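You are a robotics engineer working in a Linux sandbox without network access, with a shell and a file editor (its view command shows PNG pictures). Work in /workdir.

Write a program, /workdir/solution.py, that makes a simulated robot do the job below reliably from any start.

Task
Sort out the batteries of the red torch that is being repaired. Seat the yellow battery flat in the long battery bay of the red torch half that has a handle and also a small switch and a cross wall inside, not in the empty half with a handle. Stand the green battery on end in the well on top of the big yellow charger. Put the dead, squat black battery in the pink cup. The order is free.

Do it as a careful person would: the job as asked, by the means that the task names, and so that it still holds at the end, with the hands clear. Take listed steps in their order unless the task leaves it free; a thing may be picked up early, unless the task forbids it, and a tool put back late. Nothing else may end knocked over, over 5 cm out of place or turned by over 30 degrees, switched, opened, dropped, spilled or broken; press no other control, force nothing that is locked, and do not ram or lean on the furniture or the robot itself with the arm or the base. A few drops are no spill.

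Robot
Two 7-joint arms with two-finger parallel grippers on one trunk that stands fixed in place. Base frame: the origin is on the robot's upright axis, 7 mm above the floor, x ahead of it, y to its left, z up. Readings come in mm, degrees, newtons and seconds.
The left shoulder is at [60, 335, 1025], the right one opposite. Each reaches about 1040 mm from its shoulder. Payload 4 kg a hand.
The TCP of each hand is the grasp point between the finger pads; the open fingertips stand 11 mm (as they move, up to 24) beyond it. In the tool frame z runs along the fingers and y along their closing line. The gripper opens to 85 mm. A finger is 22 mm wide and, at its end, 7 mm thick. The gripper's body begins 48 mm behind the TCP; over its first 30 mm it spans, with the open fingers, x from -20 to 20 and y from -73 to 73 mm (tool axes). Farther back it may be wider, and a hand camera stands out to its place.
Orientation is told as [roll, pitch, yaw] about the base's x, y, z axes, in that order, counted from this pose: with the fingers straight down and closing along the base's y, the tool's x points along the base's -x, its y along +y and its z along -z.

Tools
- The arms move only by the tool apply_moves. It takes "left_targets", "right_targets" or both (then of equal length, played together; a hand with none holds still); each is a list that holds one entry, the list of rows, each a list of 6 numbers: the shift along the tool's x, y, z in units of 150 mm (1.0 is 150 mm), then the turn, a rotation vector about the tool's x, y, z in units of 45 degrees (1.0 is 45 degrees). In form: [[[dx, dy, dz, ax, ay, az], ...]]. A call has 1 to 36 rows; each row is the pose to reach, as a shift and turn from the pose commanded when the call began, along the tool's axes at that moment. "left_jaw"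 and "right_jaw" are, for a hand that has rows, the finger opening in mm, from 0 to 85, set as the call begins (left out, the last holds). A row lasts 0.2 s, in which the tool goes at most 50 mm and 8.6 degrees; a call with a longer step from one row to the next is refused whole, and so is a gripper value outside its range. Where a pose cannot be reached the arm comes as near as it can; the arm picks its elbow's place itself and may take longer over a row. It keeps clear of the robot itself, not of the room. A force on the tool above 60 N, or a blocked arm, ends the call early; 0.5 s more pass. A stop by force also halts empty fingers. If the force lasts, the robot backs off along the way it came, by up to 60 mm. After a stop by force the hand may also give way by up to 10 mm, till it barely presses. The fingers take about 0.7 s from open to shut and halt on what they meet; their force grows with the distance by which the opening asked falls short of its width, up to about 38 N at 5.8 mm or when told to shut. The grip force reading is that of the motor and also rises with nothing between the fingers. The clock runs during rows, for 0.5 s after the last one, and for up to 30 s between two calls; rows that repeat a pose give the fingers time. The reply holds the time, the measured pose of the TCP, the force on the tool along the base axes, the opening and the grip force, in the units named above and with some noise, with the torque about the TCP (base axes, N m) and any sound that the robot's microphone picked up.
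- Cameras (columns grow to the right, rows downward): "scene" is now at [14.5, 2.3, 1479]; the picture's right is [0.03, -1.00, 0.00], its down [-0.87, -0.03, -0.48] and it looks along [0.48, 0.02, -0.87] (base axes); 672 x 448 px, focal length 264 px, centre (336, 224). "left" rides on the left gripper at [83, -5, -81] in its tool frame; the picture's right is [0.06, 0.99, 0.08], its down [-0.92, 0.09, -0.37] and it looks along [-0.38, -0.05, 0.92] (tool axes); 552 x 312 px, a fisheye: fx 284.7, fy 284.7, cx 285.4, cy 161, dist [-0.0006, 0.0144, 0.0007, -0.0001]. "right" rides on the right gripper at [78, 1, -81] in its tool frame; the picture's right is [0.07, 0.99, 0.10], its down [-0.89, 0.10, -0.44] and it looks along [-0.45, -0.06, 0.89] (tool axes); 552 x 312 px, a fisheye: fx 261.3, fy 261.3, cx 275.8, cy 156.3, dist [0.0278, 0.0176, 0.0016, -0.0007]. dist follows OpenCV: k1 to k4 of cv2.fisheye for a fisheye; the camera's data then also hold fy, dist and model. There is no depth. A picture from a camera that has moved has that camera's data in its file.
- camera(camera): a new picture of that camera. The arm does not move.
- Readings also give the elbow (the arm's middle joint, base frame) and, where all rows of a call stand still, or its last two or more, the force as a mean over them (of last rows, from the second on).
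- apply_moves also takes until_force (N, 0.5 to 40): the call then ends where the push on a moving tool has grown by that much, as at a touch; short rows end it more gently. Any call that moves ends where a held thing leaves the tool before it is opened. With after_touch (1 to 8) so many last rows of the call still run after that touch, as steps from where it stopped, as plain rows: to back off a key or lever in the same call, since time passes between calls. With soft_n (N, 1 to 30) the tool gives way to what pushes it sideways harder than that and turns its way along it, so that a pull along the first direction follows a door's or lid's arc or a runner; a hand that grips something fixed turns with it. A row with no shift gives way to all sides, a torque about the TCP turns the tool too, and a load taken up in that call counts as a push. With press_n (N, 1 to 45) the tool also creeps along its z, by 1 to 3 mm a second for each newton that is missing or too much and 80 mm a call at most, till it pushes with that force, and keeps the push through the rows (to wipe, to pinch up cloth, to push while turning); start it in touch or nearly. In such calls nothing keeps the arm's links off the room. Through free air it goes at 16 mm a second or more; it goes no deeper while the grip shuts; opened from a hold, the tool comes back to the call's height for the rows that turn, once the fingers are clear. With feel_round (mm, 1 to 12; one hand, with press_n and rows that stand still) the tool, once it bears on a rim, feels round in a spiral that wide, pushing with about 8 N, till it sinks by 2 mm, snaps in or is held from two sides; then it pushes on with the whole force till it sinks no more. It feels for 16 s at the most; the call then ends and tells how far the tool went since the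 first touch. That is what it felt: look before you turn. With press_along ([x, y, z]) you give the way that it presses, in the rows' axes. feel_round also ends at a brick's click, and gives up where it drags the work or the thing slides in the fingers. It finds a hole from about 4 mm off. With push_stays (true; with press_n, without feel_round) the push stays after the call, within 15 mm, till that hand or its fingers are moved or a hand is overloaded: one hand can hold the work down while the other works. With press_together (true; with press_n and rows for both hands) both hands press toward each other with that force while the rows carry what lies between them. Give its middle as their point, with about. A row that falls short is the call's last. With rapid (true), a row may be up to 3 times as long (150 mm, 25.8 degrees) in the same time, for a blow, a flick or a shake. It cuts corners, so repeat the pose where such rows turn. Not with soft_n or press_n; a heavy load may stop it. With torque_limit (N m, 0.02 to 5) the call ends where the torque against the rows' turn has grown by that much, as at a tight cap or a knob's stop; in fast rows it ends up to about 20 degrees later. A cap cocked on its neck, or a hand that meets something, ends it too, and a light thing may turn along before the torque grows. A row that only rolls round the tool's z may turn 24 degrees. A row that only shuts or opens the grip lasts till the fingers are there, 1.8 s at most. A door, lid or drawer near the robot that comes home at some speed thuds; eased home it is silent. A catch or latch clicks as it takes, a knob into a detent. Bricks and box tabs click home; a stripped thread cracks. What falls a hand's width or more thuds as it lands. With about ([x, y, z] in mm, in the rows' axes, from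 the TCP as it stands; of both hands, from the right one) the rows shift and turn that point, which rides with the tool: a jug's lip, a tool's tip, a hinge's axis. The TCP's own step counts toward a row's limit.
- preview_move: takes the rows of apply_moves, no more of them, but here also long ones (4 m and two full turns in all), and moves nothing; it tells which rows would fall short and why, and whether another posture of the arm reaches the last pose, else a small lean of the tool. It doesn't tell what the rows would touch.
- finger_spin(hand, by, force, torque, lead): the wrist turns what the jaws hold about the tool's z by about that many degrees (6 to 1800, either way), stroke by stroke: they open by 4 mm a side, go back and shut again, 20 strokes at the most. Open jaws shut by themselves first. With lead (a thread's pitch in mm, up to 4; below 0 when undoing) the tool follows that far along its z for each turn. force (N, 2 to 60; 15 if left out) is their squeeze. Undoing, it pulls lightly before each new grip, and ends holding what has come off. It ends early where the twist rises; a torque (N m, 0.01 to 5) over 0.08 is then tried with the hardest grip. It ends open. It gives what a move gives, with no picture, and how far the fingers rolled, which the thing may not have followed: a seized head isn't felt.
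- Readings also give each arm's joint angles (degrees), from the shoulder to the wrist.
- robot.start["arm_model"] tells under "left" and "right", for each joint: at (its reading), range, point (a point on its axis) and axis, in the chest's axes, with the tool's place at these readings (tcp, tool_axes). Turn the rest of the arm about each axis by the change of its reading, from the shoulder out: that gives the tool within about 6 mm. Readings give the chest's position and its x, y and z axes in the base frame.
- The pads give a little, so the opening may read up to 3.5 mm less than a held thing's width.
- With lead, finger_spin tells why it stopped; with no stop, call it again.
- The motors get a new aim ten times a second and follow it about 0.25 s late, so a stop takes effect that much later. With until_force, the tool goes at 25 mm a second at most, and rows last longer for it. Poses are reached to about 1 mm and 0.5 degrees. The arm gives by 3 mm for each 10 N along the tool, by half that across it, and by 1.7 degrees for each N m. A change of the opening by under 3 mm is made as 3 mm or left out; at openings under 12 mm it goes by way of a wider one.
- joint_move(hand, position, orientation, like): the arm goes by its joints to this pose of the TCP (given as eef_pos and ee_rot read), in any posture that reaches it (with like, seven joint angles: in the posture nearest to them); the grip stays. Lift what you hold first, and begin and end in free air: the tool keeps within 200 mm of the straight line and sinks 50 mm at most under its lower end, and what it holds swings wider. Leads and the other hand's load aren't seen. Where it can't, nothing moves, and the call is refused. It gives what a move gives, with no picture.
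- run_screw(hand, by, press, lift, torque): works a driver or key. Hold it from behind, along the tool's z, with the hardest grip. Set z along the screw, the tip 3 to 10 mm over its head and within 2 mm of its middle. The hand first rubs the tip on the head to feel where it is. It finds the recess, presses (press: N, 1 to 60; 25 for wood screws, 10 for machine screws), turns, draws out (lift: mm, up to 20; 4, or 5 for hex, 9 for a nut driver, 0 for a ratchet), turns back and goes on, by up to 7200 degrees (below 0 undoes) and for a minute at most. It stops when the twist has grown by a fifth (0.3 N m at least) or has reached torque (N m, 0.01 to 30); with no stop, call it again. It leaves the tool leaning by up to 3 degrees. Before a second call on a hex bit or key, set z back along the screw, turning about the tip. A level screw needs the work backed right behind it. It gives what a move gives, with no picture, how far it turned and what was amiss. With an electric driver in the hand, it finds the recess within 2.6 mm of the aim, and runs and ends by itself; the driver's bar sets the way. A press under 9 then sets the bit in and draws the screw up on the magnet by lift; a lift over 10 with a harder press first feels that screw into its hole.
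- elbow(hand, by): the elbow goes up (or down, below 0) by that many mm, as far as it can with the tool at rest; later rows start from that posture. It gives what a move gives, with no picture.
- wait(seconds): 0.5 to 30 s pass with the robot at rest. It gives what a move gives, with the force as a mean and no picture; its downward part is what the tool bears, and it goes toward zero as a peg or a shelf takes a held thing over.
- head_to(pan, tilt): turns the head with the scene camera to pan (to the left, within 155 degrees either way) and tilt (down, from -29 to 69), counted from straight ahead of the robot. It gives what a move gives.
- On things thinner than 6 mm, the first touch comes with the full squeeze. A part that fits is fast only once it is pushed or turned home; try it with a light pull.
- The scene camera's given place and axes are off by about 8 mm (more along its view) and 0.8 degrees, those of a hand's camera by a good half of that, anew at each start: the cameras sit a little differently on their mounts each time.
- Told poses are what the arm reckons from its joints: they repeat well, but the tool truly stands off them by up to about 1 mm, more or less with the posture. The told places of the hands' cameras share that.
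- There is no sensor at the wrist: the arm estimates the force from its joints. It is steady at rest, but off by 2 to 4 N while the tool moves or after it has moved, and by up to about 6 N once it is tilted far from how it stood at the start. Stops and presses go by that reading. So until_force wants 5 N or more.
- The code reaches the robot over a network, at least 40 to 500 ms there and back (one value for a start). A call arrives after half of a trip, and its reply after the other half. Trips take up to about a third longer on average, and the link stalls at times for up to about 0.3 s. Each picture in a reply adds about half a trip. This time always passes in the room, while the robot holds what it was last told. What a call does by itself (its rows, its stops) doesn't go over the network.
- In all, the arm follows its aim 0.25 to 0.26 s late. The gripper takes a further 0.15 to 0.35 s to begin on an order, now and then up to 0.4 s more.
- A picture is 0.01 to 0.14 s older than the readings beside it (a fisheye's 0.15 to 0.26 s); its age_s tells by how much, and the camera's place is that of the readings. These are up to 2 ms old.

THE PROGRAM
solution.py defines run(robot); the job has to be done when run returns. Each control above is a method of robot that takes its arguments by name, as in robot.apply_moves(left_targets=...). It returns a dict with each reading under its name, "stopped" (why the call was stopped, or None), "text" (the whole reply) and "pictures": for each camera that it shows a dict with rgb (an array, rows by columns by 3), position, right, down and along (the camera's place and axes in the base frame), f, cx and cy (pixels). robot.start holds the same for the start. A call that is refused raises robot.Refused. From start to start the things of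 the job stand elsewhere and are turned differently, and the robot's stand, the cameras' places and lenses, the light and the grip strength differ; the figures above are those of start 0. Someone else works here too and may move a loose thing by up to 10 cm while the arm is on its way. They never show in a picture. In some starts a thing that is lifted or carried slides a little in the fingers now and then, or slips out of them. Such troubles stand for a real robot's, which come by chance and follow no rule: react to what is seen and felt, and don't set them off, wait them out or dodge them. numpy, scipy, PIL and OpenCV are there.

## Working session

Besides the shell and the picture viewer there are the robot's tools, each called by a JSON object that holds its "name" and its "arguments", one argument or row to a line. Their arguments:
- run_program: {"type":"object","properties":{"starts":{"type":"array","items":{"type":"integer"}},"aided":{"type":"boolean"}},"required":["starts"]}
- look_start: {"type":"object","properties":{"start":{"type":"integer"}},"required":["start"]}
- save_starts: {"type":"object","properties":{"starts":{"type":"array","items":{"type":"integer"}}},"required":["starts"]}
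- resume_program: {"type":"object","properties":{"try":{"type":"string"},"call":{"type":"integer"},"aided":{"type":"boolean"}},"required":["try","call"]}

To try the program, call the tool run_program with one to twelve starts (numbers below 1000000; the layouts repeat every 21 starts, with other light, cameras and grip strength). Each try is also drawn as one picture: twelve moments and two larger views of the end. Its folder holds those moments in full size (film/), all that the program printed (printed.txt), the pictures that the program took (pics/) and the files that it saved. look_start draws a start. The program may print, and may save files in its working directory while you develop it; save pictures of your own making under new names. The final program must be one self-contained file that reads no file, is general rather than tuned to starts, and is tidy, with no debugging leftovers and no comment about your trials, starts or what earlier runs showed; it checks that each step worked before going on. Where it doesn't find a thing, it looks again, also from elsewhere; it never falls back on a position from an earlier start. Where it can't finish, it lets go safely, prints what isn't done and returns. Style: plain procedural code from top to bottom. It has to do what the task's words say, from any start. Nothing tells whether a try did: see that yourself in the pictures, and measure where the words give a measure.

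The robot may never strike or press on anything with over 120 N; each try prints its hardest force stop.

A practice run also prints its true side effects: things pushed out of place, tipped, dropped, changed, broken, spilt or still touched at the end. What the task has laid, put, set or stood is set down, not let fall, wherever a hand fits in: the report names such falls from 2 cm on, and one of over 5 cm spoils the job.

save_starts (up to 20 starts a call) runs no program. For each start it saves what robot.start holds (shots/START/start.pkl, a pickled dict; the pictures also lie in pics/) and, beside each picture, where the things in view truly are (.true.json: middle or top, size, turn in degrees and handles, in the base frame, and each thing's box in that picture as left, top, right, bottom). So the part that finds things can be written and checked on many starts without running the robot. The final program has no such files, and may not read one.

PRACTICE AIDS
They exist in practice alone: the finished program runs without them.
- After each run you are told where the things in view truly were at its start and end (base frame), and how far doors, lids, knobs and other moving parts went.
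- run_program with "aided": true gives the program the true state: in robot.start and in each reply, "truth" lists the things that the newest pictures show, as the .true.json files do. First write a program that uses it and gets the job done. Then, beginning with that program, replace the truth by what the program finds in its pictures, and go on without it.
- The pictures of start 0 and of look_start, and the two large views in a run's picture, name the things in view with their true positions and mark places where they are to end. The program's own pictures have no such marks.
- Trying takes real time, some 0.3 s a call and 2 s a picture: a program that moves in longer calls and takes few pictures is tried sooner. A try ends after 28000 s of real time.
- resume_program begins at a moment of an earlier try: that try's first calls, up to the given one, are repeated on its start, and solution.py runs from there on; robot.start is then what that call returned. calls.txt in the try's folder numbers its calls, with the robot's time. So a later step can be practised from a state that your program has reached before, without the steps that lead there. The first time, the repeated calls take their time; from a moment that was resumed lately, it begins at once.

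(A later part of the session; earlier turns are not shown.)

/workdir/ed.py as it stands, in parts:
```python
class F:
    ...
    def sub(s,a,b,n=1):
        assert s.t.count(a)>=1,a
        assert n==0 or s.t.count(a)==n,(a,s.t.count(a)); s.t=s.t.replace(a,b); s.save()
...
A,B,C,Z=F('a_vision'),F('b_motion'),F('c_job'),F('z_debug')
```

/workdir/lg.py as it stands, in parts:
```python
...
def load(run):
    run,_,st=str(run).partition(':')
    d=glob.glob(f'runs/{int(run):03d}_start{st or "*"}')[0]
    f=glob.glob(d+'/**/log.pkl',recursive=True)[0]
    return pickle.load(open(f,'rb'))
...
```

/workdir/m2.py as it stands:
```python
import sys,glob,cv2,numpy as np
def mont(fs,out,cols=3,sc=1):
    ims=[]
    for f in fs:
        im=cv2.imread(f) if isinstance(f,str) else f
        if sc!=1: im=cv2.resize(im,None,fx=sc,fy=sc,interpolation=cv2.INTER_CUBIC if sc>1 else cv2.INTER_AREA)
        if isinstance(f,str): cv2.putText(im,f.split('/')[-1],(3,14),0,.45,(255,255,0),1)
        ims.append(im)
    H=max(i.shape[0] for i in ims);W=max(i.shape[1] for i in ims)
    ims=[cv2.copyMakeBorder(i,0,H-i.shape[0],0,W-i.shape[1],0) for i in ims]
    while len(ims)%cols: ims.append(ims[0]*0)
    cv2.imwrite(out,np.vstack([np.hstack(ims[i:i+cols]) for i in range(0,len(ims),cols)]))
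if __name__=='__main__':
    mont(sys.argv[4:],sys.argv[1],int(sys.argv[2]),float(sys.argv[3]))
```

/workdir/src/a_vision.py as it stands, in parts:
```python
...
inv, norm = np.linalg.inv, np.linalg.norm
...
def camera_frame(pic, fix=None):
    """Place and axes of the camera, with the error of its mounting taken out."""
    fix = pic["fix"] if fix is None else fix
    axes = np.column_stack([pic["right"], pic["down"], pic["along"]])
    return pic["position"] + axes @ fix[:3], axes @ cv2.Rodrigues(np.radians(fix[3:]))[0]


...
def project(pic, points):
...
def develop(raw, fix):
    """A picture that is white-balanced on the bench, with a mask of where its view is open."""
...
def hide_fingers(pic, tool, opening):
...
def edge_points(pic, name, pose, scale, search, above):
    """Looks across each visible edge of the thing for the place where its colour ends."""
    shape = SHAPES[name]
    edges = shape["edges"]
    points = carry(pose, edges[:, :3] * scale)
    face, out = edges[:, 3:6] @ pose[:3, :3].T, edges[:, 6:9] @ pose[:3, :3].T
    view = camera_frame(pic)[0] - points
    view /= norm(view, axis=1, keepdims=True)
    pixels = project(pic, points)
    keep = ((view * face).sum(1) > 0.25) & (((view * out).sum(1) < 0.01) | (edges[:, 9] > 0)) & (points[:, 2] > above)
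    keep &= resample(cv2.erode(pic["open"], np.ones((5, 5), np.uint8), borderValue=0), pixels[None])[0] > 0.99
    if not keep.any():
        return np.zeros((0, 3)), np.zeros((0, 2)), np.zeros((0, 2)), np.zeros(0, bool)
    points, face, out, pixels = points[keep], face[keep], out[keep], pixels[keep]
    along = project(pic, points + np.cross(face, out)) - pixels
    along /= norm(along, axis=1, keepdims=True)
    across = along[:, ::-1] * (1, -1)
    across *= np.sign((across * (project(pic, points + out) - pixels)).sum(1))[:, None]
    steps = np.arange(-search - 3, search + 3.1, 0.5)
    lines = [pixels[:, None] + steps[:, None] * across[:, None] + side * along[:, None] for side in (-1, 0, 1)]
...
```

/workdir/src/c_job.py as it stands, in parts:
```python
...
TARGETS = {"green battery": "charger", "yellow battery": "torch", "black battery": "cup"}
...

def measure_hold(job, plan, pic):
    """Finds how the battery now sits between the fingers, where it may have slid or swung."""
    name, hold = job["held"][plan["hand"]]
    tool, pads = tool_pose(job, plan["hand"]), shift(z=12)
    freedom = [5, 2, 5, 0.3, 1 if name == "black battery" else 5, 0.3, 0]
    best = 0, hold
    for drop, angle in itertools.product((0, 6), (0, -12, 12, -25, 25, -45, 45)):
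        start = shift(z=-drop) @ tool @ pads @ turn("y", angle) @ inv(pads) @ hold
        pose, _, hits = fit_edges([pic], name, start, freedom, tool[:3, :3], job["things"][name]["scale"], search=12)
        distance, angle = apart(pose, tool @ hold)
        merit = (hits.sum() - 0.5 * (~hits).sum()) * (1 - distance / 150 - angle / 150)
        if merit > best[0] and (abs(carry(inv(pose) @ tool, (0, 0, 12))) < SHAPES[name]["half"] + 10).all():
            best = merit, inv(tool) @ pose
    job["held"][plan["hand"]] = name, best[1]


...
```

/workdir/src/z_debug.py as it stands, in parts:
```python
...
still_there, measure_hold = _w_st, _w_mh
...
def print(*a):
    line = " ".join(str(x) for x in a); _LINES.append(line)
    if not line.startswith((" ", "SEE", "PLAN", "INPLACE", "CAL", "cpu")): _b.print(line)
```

View /workdir/v/b.png

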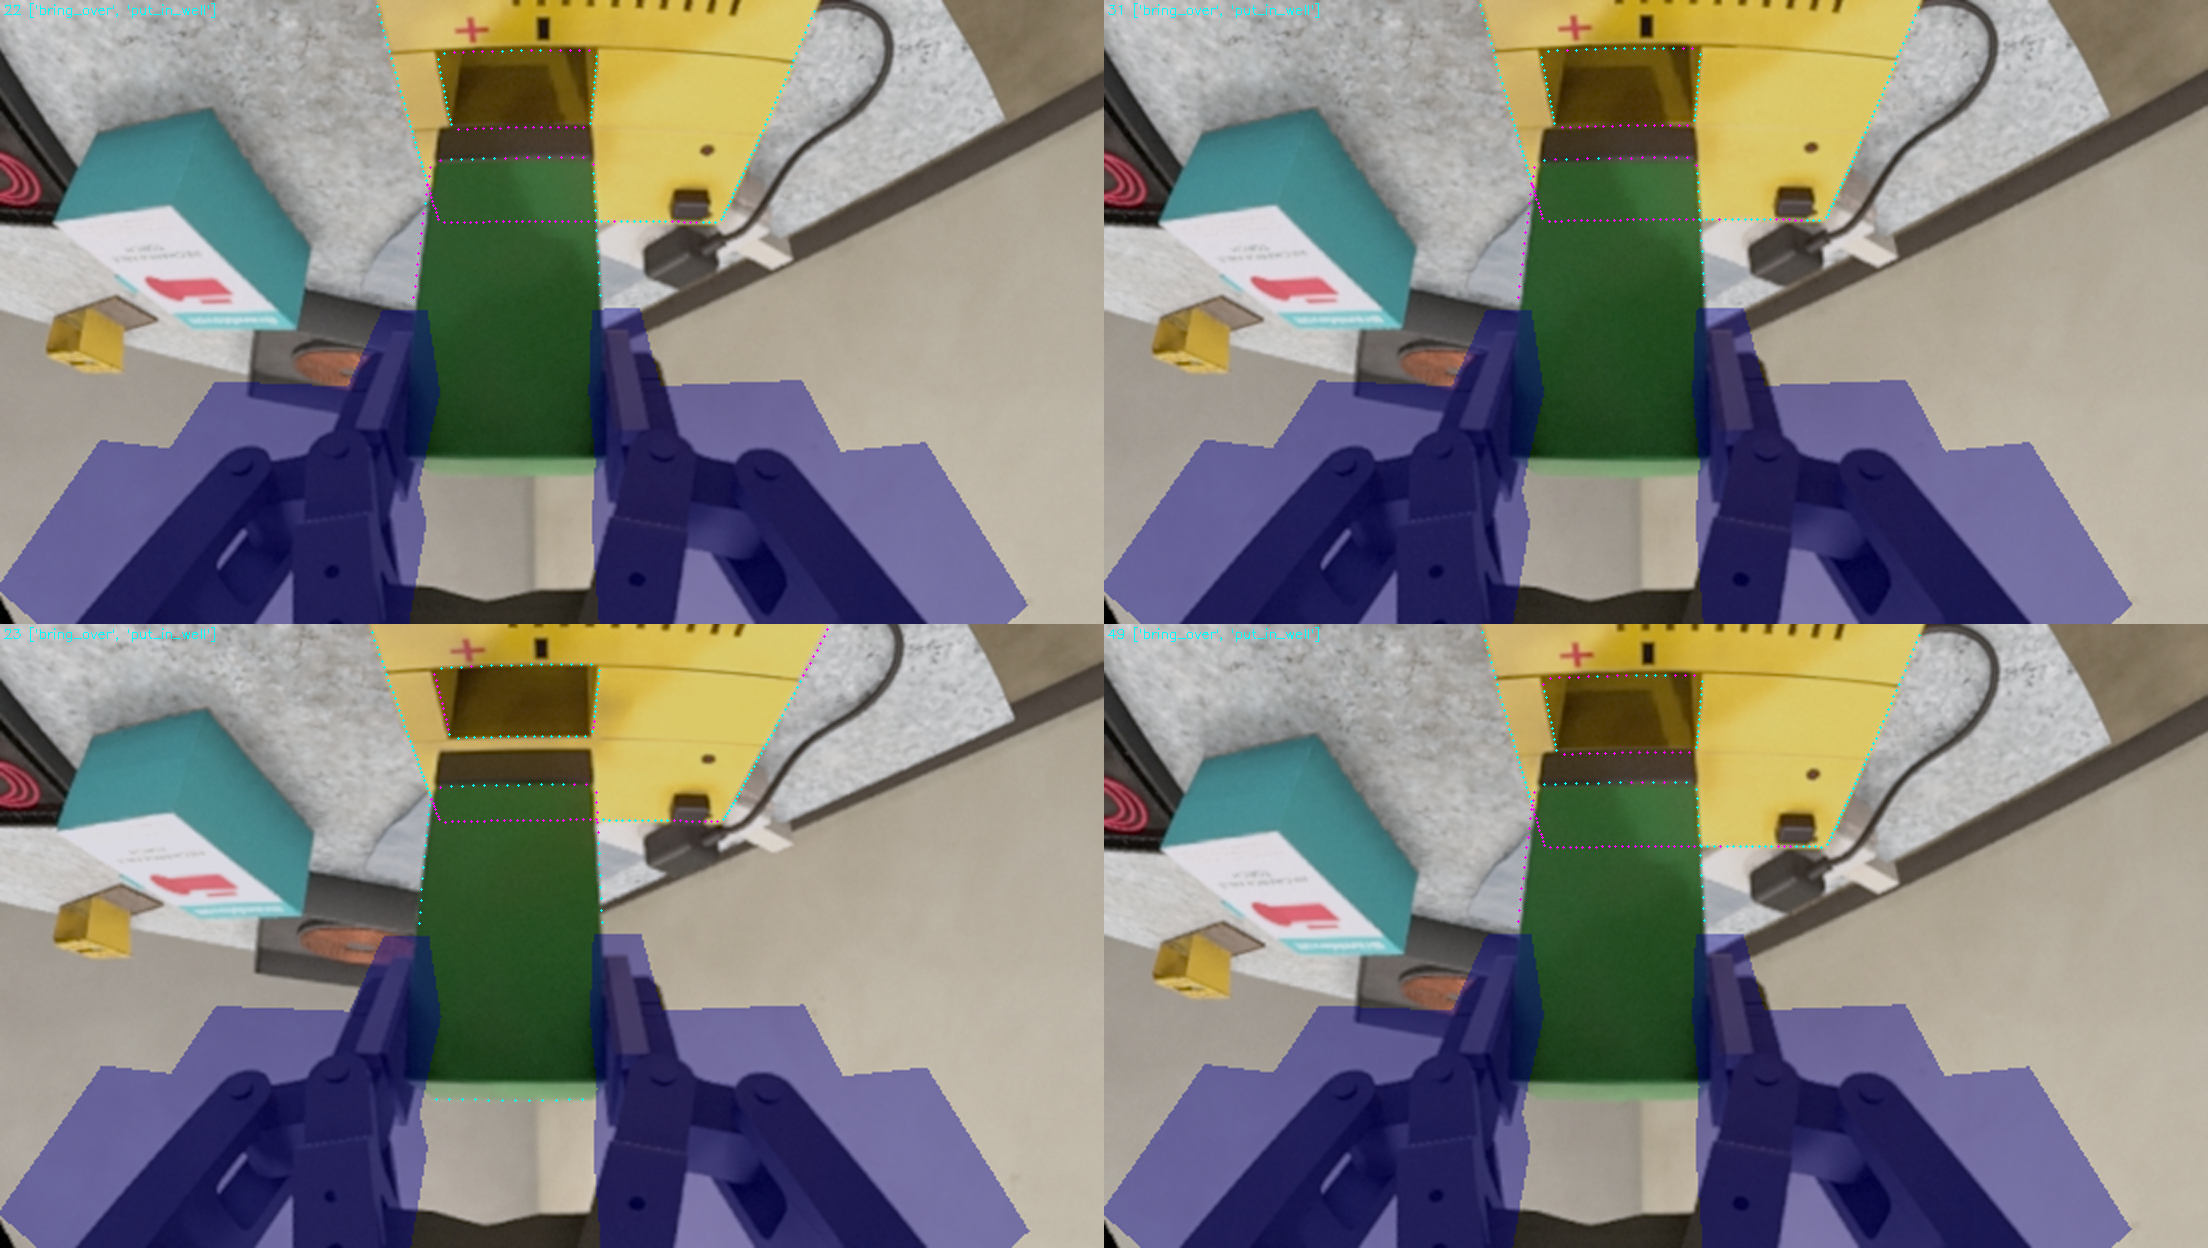

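View /workdir/v/a.png

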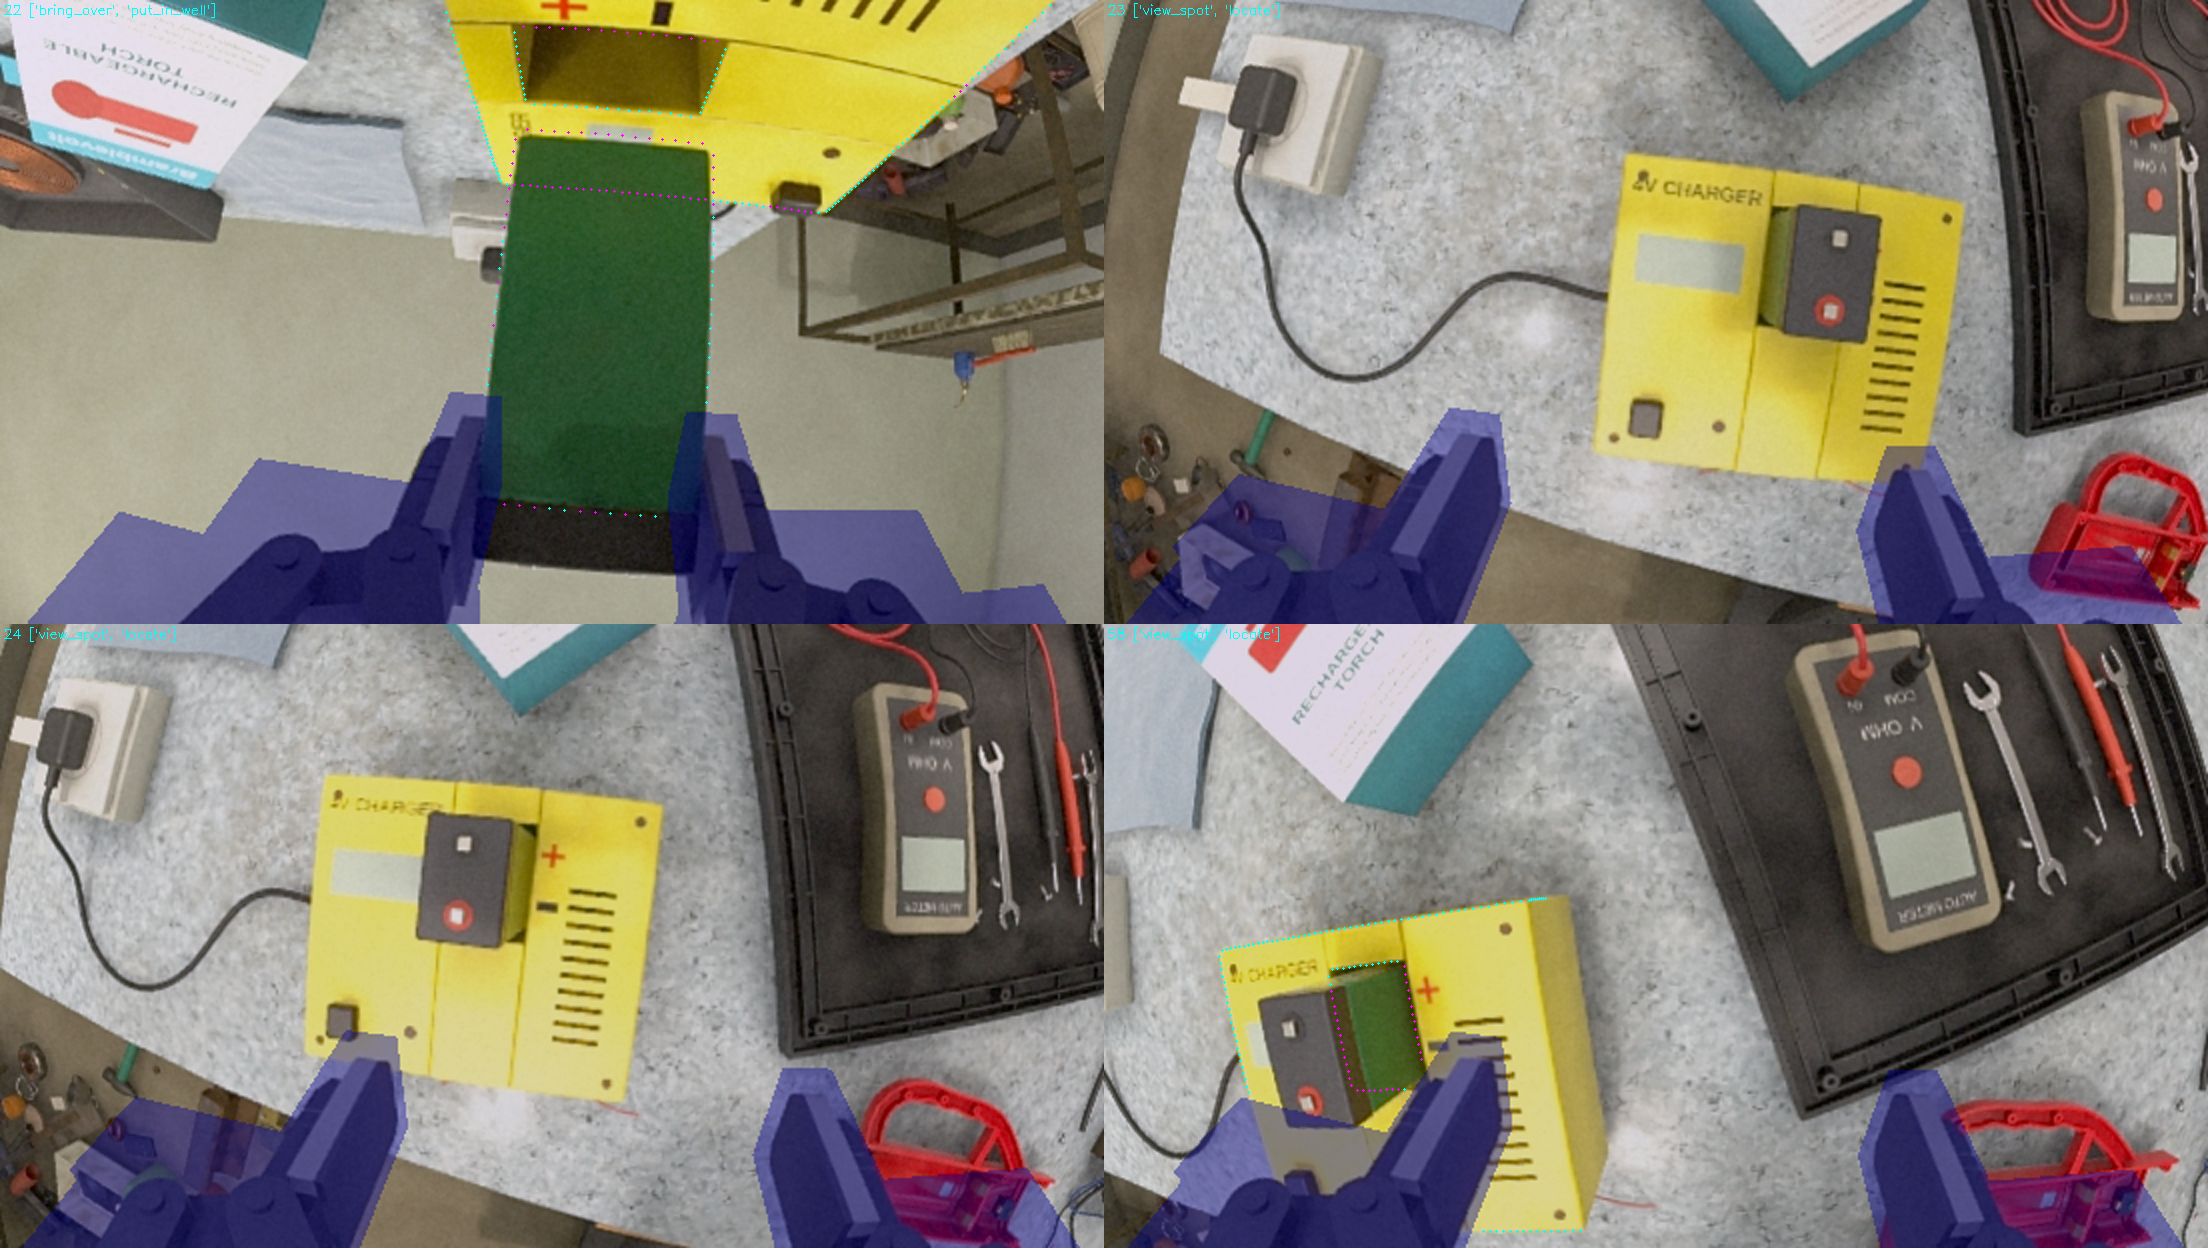

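```bash
cd /workdir && cat > t12.py <<'EOF'
exec(open('lg.py').read())
cases=[]
for d in sorted(glob.glob('runs/0*_start*')):
    r=int(d[5:8]); s=d.split('start')[1]
    if r<int(sys.argv[1]): continue
    try: L=load(f'{r}:{s}')
    except Exception as e: continue
    for i,e in enumerate(L['pics']):
        if e['stack'][0]=='bring_over' and e['truth']:
            name,hold=e['held'][e['camera']]
            t=[t for t in e['truth'] if t['name']==name]
            if t: cases.append(dict(run=f'{r}:{s}',i=i,e=e,fix=L['job']['fix'][e['camera']],t=t[0],bench=L['job']['bench']))
pickle.dump(cases,open('holds.pkl','wb'))
print(len(cases)); 
for c in cases[:4]: print(c['t'])
EOF
python3 t12.py 13; cat dev.py
```

```text
115
{'name': 'green battery', 'centre': [535.0, 716.0, 914.0], 'size': [95.0, 44.0, 30.0], 'yaw': -170.0, 'tilt': 90, 'foot_top_z': [866.0, 962.0]}
{'name': 'yellow battery', 'centre': [558.0, 246.0, 827.0], 'size': [95.0, 44.0, 30.0], 'yaw': -83.0, 'tilt': 0, 'foot_top_z': [812.0, 842.0]}
{'name': 'yellow battery', 'centre': [626.0, -110.0, 806.0], 'size': [95.0, 44.0, 30.0], 'yaw': -5.0, 'tilt': 1, 'foot_top_z': [790.0, 821.0]}
{'name': 'yellow battery', 'centre': [559.0, 246.0, 828.0], 'size': [95.0, 44.0, 30.0], 'yaw': -83.0, 'tilt': 0, 'foot_top_z': [812.0, 843.0]}
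import sys,pickle,json,glob,time
exec(open('src/a_vision.py').read())
from m2 import mont
np.set_printoptions(suppress=True,precision=2,linewidth=160)
DOWN=np.diag([-1.,1,-1,1])
TN={'green battery':'green battery','yellow battery':'yellow battery','black battery':'black battery','torch':'torch battery bay','charger':'charger well','cup':'heap s cup'}
def draw(pic,name,pose,scale=1,sc=2,im=None,col=(255,255,0)):
    if im is None:
        im=np.clip(pic['rgb']*190*(0.6+0.4*pic['open'][...,None])+(1-pic['open'][...,None])*[0,0,60],0,255).astype('u1')[...,::-1]
        im=cv2.resize(im,None,fx=sc,fy=sc,interpolation=cv2.INTER_CUBIC)
    if name is None: return im
    P,px,ac,good=edge_points(pic,name,pose,scale,2,-np.inf)
    uv=project(pic,carry(pose,P*scale))
    for u,g,p in zip(uv,good,px):cv2.circle(im,tuple(np.round((u+.5)*sc-.5).astype(int)),1,col if g and norm(p-u)<1.2 else (255,0,255),-1)
    return im
def start_truth(s):
    t={}
    for c in ['scene','left','right']:
        for x in json.load(open(f'shots/{s}/pics/000_{c}.true.json'))['things']:t[x['name']]=x
    return t
```

```bash
cd /workdir && cat > t13.py <<'EOF'
exec(open('lg.py').read())
from multiprocessing import Pool
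cv2.setNumThreads(1)
cases=pickle.load(open('holds.pkl','rb'))
def prep(c):
    e=c['e'];pic=develop(e['raw'],c['fix'].copy());hide_fingers(pic,e['tool'],e['opening'])
    return e,pic
def tilt(p): return np.degrees(np.arccos(np.clip(p[2,2],-1,1)))
def one(c):
    global tool_pose
    e,pic=prep(c);h=e['camera'];name,hold=e['held'][h]
    tool_pose=lambda job,hand:e['tool']
    job={'held':{h:(name,hold)},'things':e['things']}
    measure_hold(job,{'hand':h},pic)
    a,b=e['tool']@hold,e['tool']@job['held'][h][1];t=c['t']
    T=t['tilt']
    if abs(tilt(a)-T)>100:T=180-T
    return name,c['run'],c['i'],a[:3,3]-t['centre'],tilt(a)-T,b[:3,3]-t['centre'],tilt(b)-T,T,tilt(b)
if __name__=='__main__' and sys.argv[0]=='t13.py':
    np.set_printoptions(precision=1)
    with Pool(2) as P: R=P.map(one,cases)
    for n in TARGETS:
        X=[r for r in R if r[0]==n]
        print(n,len(X),'rms before',np.sqrt(np.mean([r[3]**2 for r in X],0)),'after',np.sqrt(np.mean([r[5]**2 for r in X],0)),'mean after',np.mean([r[5] for r in X],0))
        for r in X:
            if max(abs(r[4]),abs(r[6]))>2 or max(norm(r[3]),norm(r[5]))>3.5: print('  ',r[1],r[2],'before',r[3],f'{r[4]:.1f}','after',r[5],f'{r[6]:.1f}',r[7],f'{r[8]:.1f}')
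EOF
time python3 t13.py
```

```text
green battery 39 rms before [1.4 2.8 1.9] after [0.6 1.  0.7] mean after [-0.2  0.4 -0.1]
   13:3 22 before [-0.3 -3.2  0.5] -5.1 after [-0.4 -0.5  0.1] -1.4 95 93.6
   14:6 22 before [-1.9  5.9  0.4] -8.0 after [ 0.1  2.2 -0.9] 2.1 98 100.1
   14:9 47 before [-3.3 14.5 -7.2] 30.0 after [ 0.1 -1.7 -2.1] 1.0 60 61.0
   14:9 51 before [ 0.5 -4.9 -0. ] -6.8 after [-0.7 -0.4 -0.3] 0.6 97 97.6
   15:11 22 before [-0.3 -2.1  0.8] -2.9 after [-0.7 -0.4  0.6] -0.1 93 92.9
   15:14 37 before [-5.1 -0.2  2.9] -6.1 after [ 0.3  0.9 -0.8] -0.8 96 95.2
   15:15 27 before [-0.  -0.4  5.4] -1.0 after [ 0.2 -0.1 -0.3] 1.6 91 92.6
   15:17 22 before [-1.1 -0.3  1. ] -0.1 after [0.3 1.1 1.3] -7.0 90 83.0
   15:17 23 before [-0.7  1.2  0.9] -7.0 after [-0.3  1.1  0.5] -8.0 97 89.0
   15:17 24 before [-0.1  1.1  0.5] -8.0 after [0.  1.6 0.6] -8.5 98 89.5
   15:17 25 before [-0.4  2.8 -2.1] -8.7 after [-0.2  2.4 -1. ] -3.8 9 5.2
   15:17 31 before [-1.7 -0.2  0.6] 0.0 after [-0.5  1.1  1.3] -7.5 90 82.5
   15:17 32 before [-0.2  0.9  1.6] -8.0 after [-0.4  0.9  1.2] -8.7 98 89.3
   15:17 33 before [-0.9  0.4  1.2] -8.9 after [-0.4  0.5  1.1] -9.4 99 89.6
   15:17 34 before [-0.6  2.3 -0.6] -8.8 after [-0.3  2.3 -0. ] -4.0 9 5.0
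   15:17 40 before [-1.6  0.2  0.8] 0.0 after [-0.5  1.5  1.5] -7.4 90 82.6
   15:17 41 before [-0.6  0.5  1.3] -7.9 after [-0.4  0.4 -0.7] 6.9 98 104.9
   15:17 42 before [-0.9  1.4 -0.9] 6.9 after [-1.2  1.2 -0.7] 6.8 83 89.8
   15:17 43 before [-0.2  0.4 -0.4] -6.9 after [ 0.1  1.7 -0.2] -1.5 7 5.5
   15:17 49 before [-1.6  0.3  0.9] -0.2 after [-0.7  1.3 -0.3] 3.3 90 93.3
   15:19 22 before [-2.2 -0.4  0.5] -2.9 after [-0.1 -0.2 -0.1] -1.4 93 91.6
   15:19 24 before [ 0.1 -0.3  5.7] -3.0 after [ 0.2 -0.4  0.1] -2.0 93 91.0
   15:19 36 before [-2.5 -0.8  0.1] -3.7 after [-0.2 -0.7 -0.3] -2.1 94 91.9
yellow battery 25 rms before [0.5 0.7 2.8] after [0.7 0.7 1. ] mean after [-0.   0.   0.7]
   14:6 39 before [0.5 1.  5.1] -0.9 after [0.6 0.8 0.9] -0.7 1 0.3
   14:9 59 before [ 0.5 -0.7  5.2] -0.9 after [ 0.6 -1.1  2.3] 0.1 1 1.1
   15:15 35 before [ 0.2 -0.2  3.8] 0.2 after [ 0.4 -0.3  1.5] 0.2 0 0.2
   15:19 49 before [-0.4 -1.1 10.2] -2.9 after [-0.2 -1.5  0.9] -2.1 3 0.9
black battery 51 rms before [1.  1.  2.1] after [1.2 1.4 2.5] mean after [-0.4 -0.3 -1.4]
   13:1 59 before [-0.3  2.8 -4.1] 0.1 after [-1.8  3.7 -1.4] -0.8 90 89.2
   14:1 38 before [-0.6  3.3 -3. ] -0.1 after [-2.1  4.  -1.2] -1.0 90 89.0
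   14:6 58 before [-1.9 -0.6 -0.7] -0.1 after [-1.6 -1.3 -2.9] -0.1 90 89.9
   14:8 38 before [-0.3 -2.  -3.3] -0.2 after [-1.  -0.8 -1.7] -0.1 90 89.9
   14:8 39 before [-2.   0.2 -0.2] 3.1 after [ 1.3 -1.3  4.2] 12.5 0 12.5
   14:8 51 before [-1.3 -0.7 -2.3] -3.9 after [-1.5  0.1 -3.1] -3.9 94 90.1
   15:13 40 before [ 0.8 -0.3 -3.1] -0.2 after [ 0.5 -3.8 -1.9] 11.7 90 101.7
   15:13 46 before [-0.2  0.8 -2.9] -2.9 after [-1.3 -0.8 -3.1] -2.9 93 90.1
   15:14 58 before [ 0.1 -0.5 -1.9] 0.0 after [  2.2  -3.7 -10.4] -11.5 90 78.5
   15:16 64 before [-1.1  0.6 -1.8] -3.0 after [-4.3 -1.2 -5.2] -3.0 93 90.0
   15:16 65 before [-3.7 -4.2 -4.3] -2.0 after [-3.8 -4.5 -4.3] -1.9 92 90.1
   15:19 63 before [-0.7  0.4  5.2] -0.1 after [-1.   0.  -3.6] -0.2 90 89.8
real	0m8.007s
user	0m14.758s
sys	0m0.172s
```

```bash
cd /workdir && cat ed.py && cat > /tmp/e.py <<'EOF'
from ed import *
A.sub('''    view = camera_frame(pic)[0] - points
    view /= norm(view, axis=1, keepdims=True)
    pixels = project(pic, points)
    keep = ((view * face).sum(1) > 0.25) & (((view * out).sum(1) < 0.01) | (edges[:, 9] > 0)) & (points[:, 2] > above)
''','''    view = camera_frame(pic)[0] - points
    slant = 0.01 if norm(view, axis=1).mean() < 170 else 0.25  # from afar, a face seen edge-on is too thin
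    view /= norm(view, axis=1, keepdims=True)
    pixels = project(pic, points)
    keep = ((view * face).sum(1) > slant) & (((view * out).sum(1) < 0.01) | (edges[:, 9] > 0)) & (points[:, 2] > above)
''')
C.sub('''    freedom = [5, 2, 5, 0.3, 1 if name == "black battery" else 5, 0.3, 0]
''','''    freedom = [5, 2, 5, 0.3, 5, 0.3, 0]
''')
C.sub('''        measure_hold(job, plan, pic)
''','''        if plan["name"] != "black battery":  # which has room to spare wherever it goes
            measure_hold(job, plan, pic)
''')
EOF
PYTHONPATH=. python3 /tmp/e.py; sed -i "s/^cases=pickle.load(open('holds.pkl','rb'))/cases=[c for c in pickle.load(open('holds.pkl','rb')) if c['t']['name'][0]!='b']/; s/for n in TARGETS:/for n in list(TARGETS)[:2]:/" t13.py; python3 t13.py
```

```text
class F:
    def __init__(s,p): s.p='src/'+p+'.py'; s.t=open(s.p).read()
    def rep(s,a,b,new):
        i=s.t.index(a); j=s.t.index(b,i+1) if b else len(s.t); s.t=s.t[:i]+new+s.t[j:]; s.save()
    def sub(s,a,b,n=1):
        assert s.t.count(a)>=1,a
        assert n==0 or s.t.count(a)==n,(a,s.t.count(a)); s.t=s.t.replace(a,b); s.save()
    def save(s): open(s.p,'w').write(s.t)
A,B,C,Z=F('a_vision'),F('b_motion'),F('c_job'),F('z_debug')
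green battery 39 rms before [1.4 2.8 1.9] after [0.6 1.2 0.6] mean after [-0.2  0.3 -0.3]
   13:3 22 before [-0.3 -3.2  0.5] -5.1 after [-0.4 -0.5  0.1] -1.4 95 93.6
   14:6 22 before [-1.9  5.9  0.4] -8.0 after [ 0.1  2.2 -0.9] 2.1 98 100.1
   14:9 47 before [-3.3 14.5 -7.2] 30.0 after [ 0.1 -1.7 -2.1] 1.0 60 61.0
   14:9 51 before [ 0.5 -4.9 -0. ] -6.8 after [-0.7 -0.4 -0.3] 0.6 97 97.6
   15:11 22 before [-0.3 -2.1  0.8] -2.9 after [-0.7 -0.4  0.6] -0.1 93 92.9
   15:14 37 before [-5.1 -0.2  2.9] -6.1 after [ 0.3  0.9 -0.8] -0.8 96 95.2
   15:15 27 before [-0.  -0.4  5.4] -1.0 after [ 0.2 -0.1 -0.3] 1.7 91 92.7
   15:17 23 before [-0.7  1.2  0.9] -7.0 after [-0.2  1.2 -0.2] -2.1 97 94.9
   15:17 24 before [-0.1  1.1  0.5] -8.0 after [-0.1  1.4 -0.4] 0.5 98 98.5
   15:17 25 before [-0.4  2.8 -2.1] -8.7 after [-0.2  2.3 -1.3] -5.1 9 3.9
   15:17 32 before [-0.2  0.9  1.6] -8.0 after [-0.5  0.9 -0. ] 0.9 98 98.9
   15:17 33 before [-0.9  0.4  1.2] -8.9 after [-0.6  0.4  0.5] -2.7 99 96.3
   15:17 34 before [-0.6  2.3 -0.6] -8.8 after [-0.3  2.4 -0.1] -5.0 9 4.0
   15:17 41 before [-0.6  0.5  1.3] -7.9 after [0.5 1.3 0.5] -2.8 98 95.2
   15:17 42 before [-0.9  1.4 -0.9] 6.9 after [-0.4  1.8 -0.6] 2.1 83 85.1
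   15:17 43 before [-0.2  0.4 -0.4] -6.9 after [-1.2 -3.7 -1.3] -4.3 7 2.7
   15:19 22 before [-2.2 -0.4  0.5] -2.9 after [-0.1 -0.2 -0.1] -1.4 93 91.6
   15:19 24 before [ 0.1 -0.3  5.7] -3.0 after [ 0.2 -0.4  0.1] -2.0 93 91.0
   15:19 36 before [-2.5 -0.8  0.1] -3.7 after [-0.2 -0.7 -0.3] -2.1 94 91.9
yellow battery 25 rms before [0.5 0.7 2.8] after [0.7 0.7 1. ] mean after [-0.   0.   0.7]
   14:6 39 before [0.5 1.  5.1] -0.9 after [0.6 0.8 0.9] -0.7 1 0.3
   14:9 59 before [ 0.5 -0.7  5.2] -0.9 after [ 0.6 -1.1  2.3] 0.1 1 1.1
   15:15 35 before [ 0.2 -0.2  3.8] 0.2 after [ 0.4 -0.3  1.5] 0.2 0 0.2
   15:19 49 before [-0.4 -1.1 10.2] -2.9 after [-0.2 -1.5  0.9] -2.1 3 0.9
```

```bash
cd /workdir && python3 t10.py "black battery" 15:16 15:14 15:17 15:19 14:7 15:11; for n in charger "green battery" torch "yellow battery" cup "black battery"; do echo $n; cat $(find runs/01[45]* -name full.txt) | grep "^SEE $n" | sed 's/.*\] (\([0-9.]*\),.*/\1/' | sort -n | awk '$1>0.5' | head -24 | tr '\n' ' '; echo; done
```

```text
15:16 1.7s 10.8 right lean 25/65 wrist dir -4/120 d[-10.  30.] crowd 3.2 0.0 strain [array([1.6, 0. ]), array([ 1.1, 20. ])] [  55   68   20   80   49   64 -139]
15:14 1.6s 9.7 right lean 30/60 wrist dir -6/120 d[10. 30.] crowd 6.0 0.0 strain [array([0.1, 0. ]), array([ 1.2, 20. ])] [  61   64   20   88   43   61 -141]
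15:17 1.7s 11.1 right lean 30/60 wrist dir -9/150 d[30. 60.] crowd 5.0 0.0 strain [array([0.1, 0. ]), array([2.7, 0. ])] [  46   56    0  112   97   57 -167]
15:19 1.7s 12.9 right lean 25/65 wrist dir -6/120 d[ 0. 60.] crowd 4.4 1.3 strain [array([0.4, 0. ]), array([0.9, 0. ])] [  50   71    0   67   58   83 -142]
15:11 1.6s 7.6 right lean 30/60 wrist dir -12/120 d[ 0. 30.] crowd 4.1 0.0 strain [array([0.1, 0. ]), array([ 1.3, 20. ])] [  57   61   20   95   49   56 -145]
14:7 1.6s 13.4 right lean 25/65 wrist dir -10/120 d[10. 30.] crowd 6.9 0.0 strain [array([0.2, 0. ]), array([ 1.4, 20. ])] [  51   67   20   89   56   58 -145]
charger
0.504 0.513 0.516 0.516 0.537 0.55 0.56 0.572 0.574 0.592 0.6 0.617 0.628 0.634 0.664 0.674 0.706 0.708 0.741 0.745 0.745 0.749 0.75 0.754 
green battery
0.602 0.692 0.87 0.907 0.936 0.945 0.956 0.961 0.962 0.965 0.966 0.967 0.969 0.969 0.969 0.971 0.972 0.972 0.972 0.972 0.972 0.973 0.973 0.975 
torch
0.703 0.722 0.722 0.728 0.745 0.756 0.758 0.773 0.773 0.775 0.777 0.785 0.791 0.792 0.792 0.792 0.792 0.794 0.795 0.798 0.798 0.798 0.802 0.808 
yellow battery
0.609 0.653 0.953 0.965 0.968 0.968 0.969 0.971 0.972 0.972 0.973 0.974 0.976 0.976 0.977 0.978 0.98 0.981 0.982 0.982 0.983 0.983 
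cup
0.795 0.797 0.798 0.816 0.817 0.83 0.837 0.846 0.846 0.846 0.854 0.857 0.857 0.864 0.864 0.867 0.877 0.877 0.879 0.881 0.882 0.884 0.886 0.887 
black battery
0.527 0.545 0.6 0.613 0.621 0.627 0.628 0.629 0.63 0.631 0.632 0.645 0.668 0.692 0.697 0.701 0.729 0.731 0.741 0.748 0.761 0.767 0.779 0.796 
```

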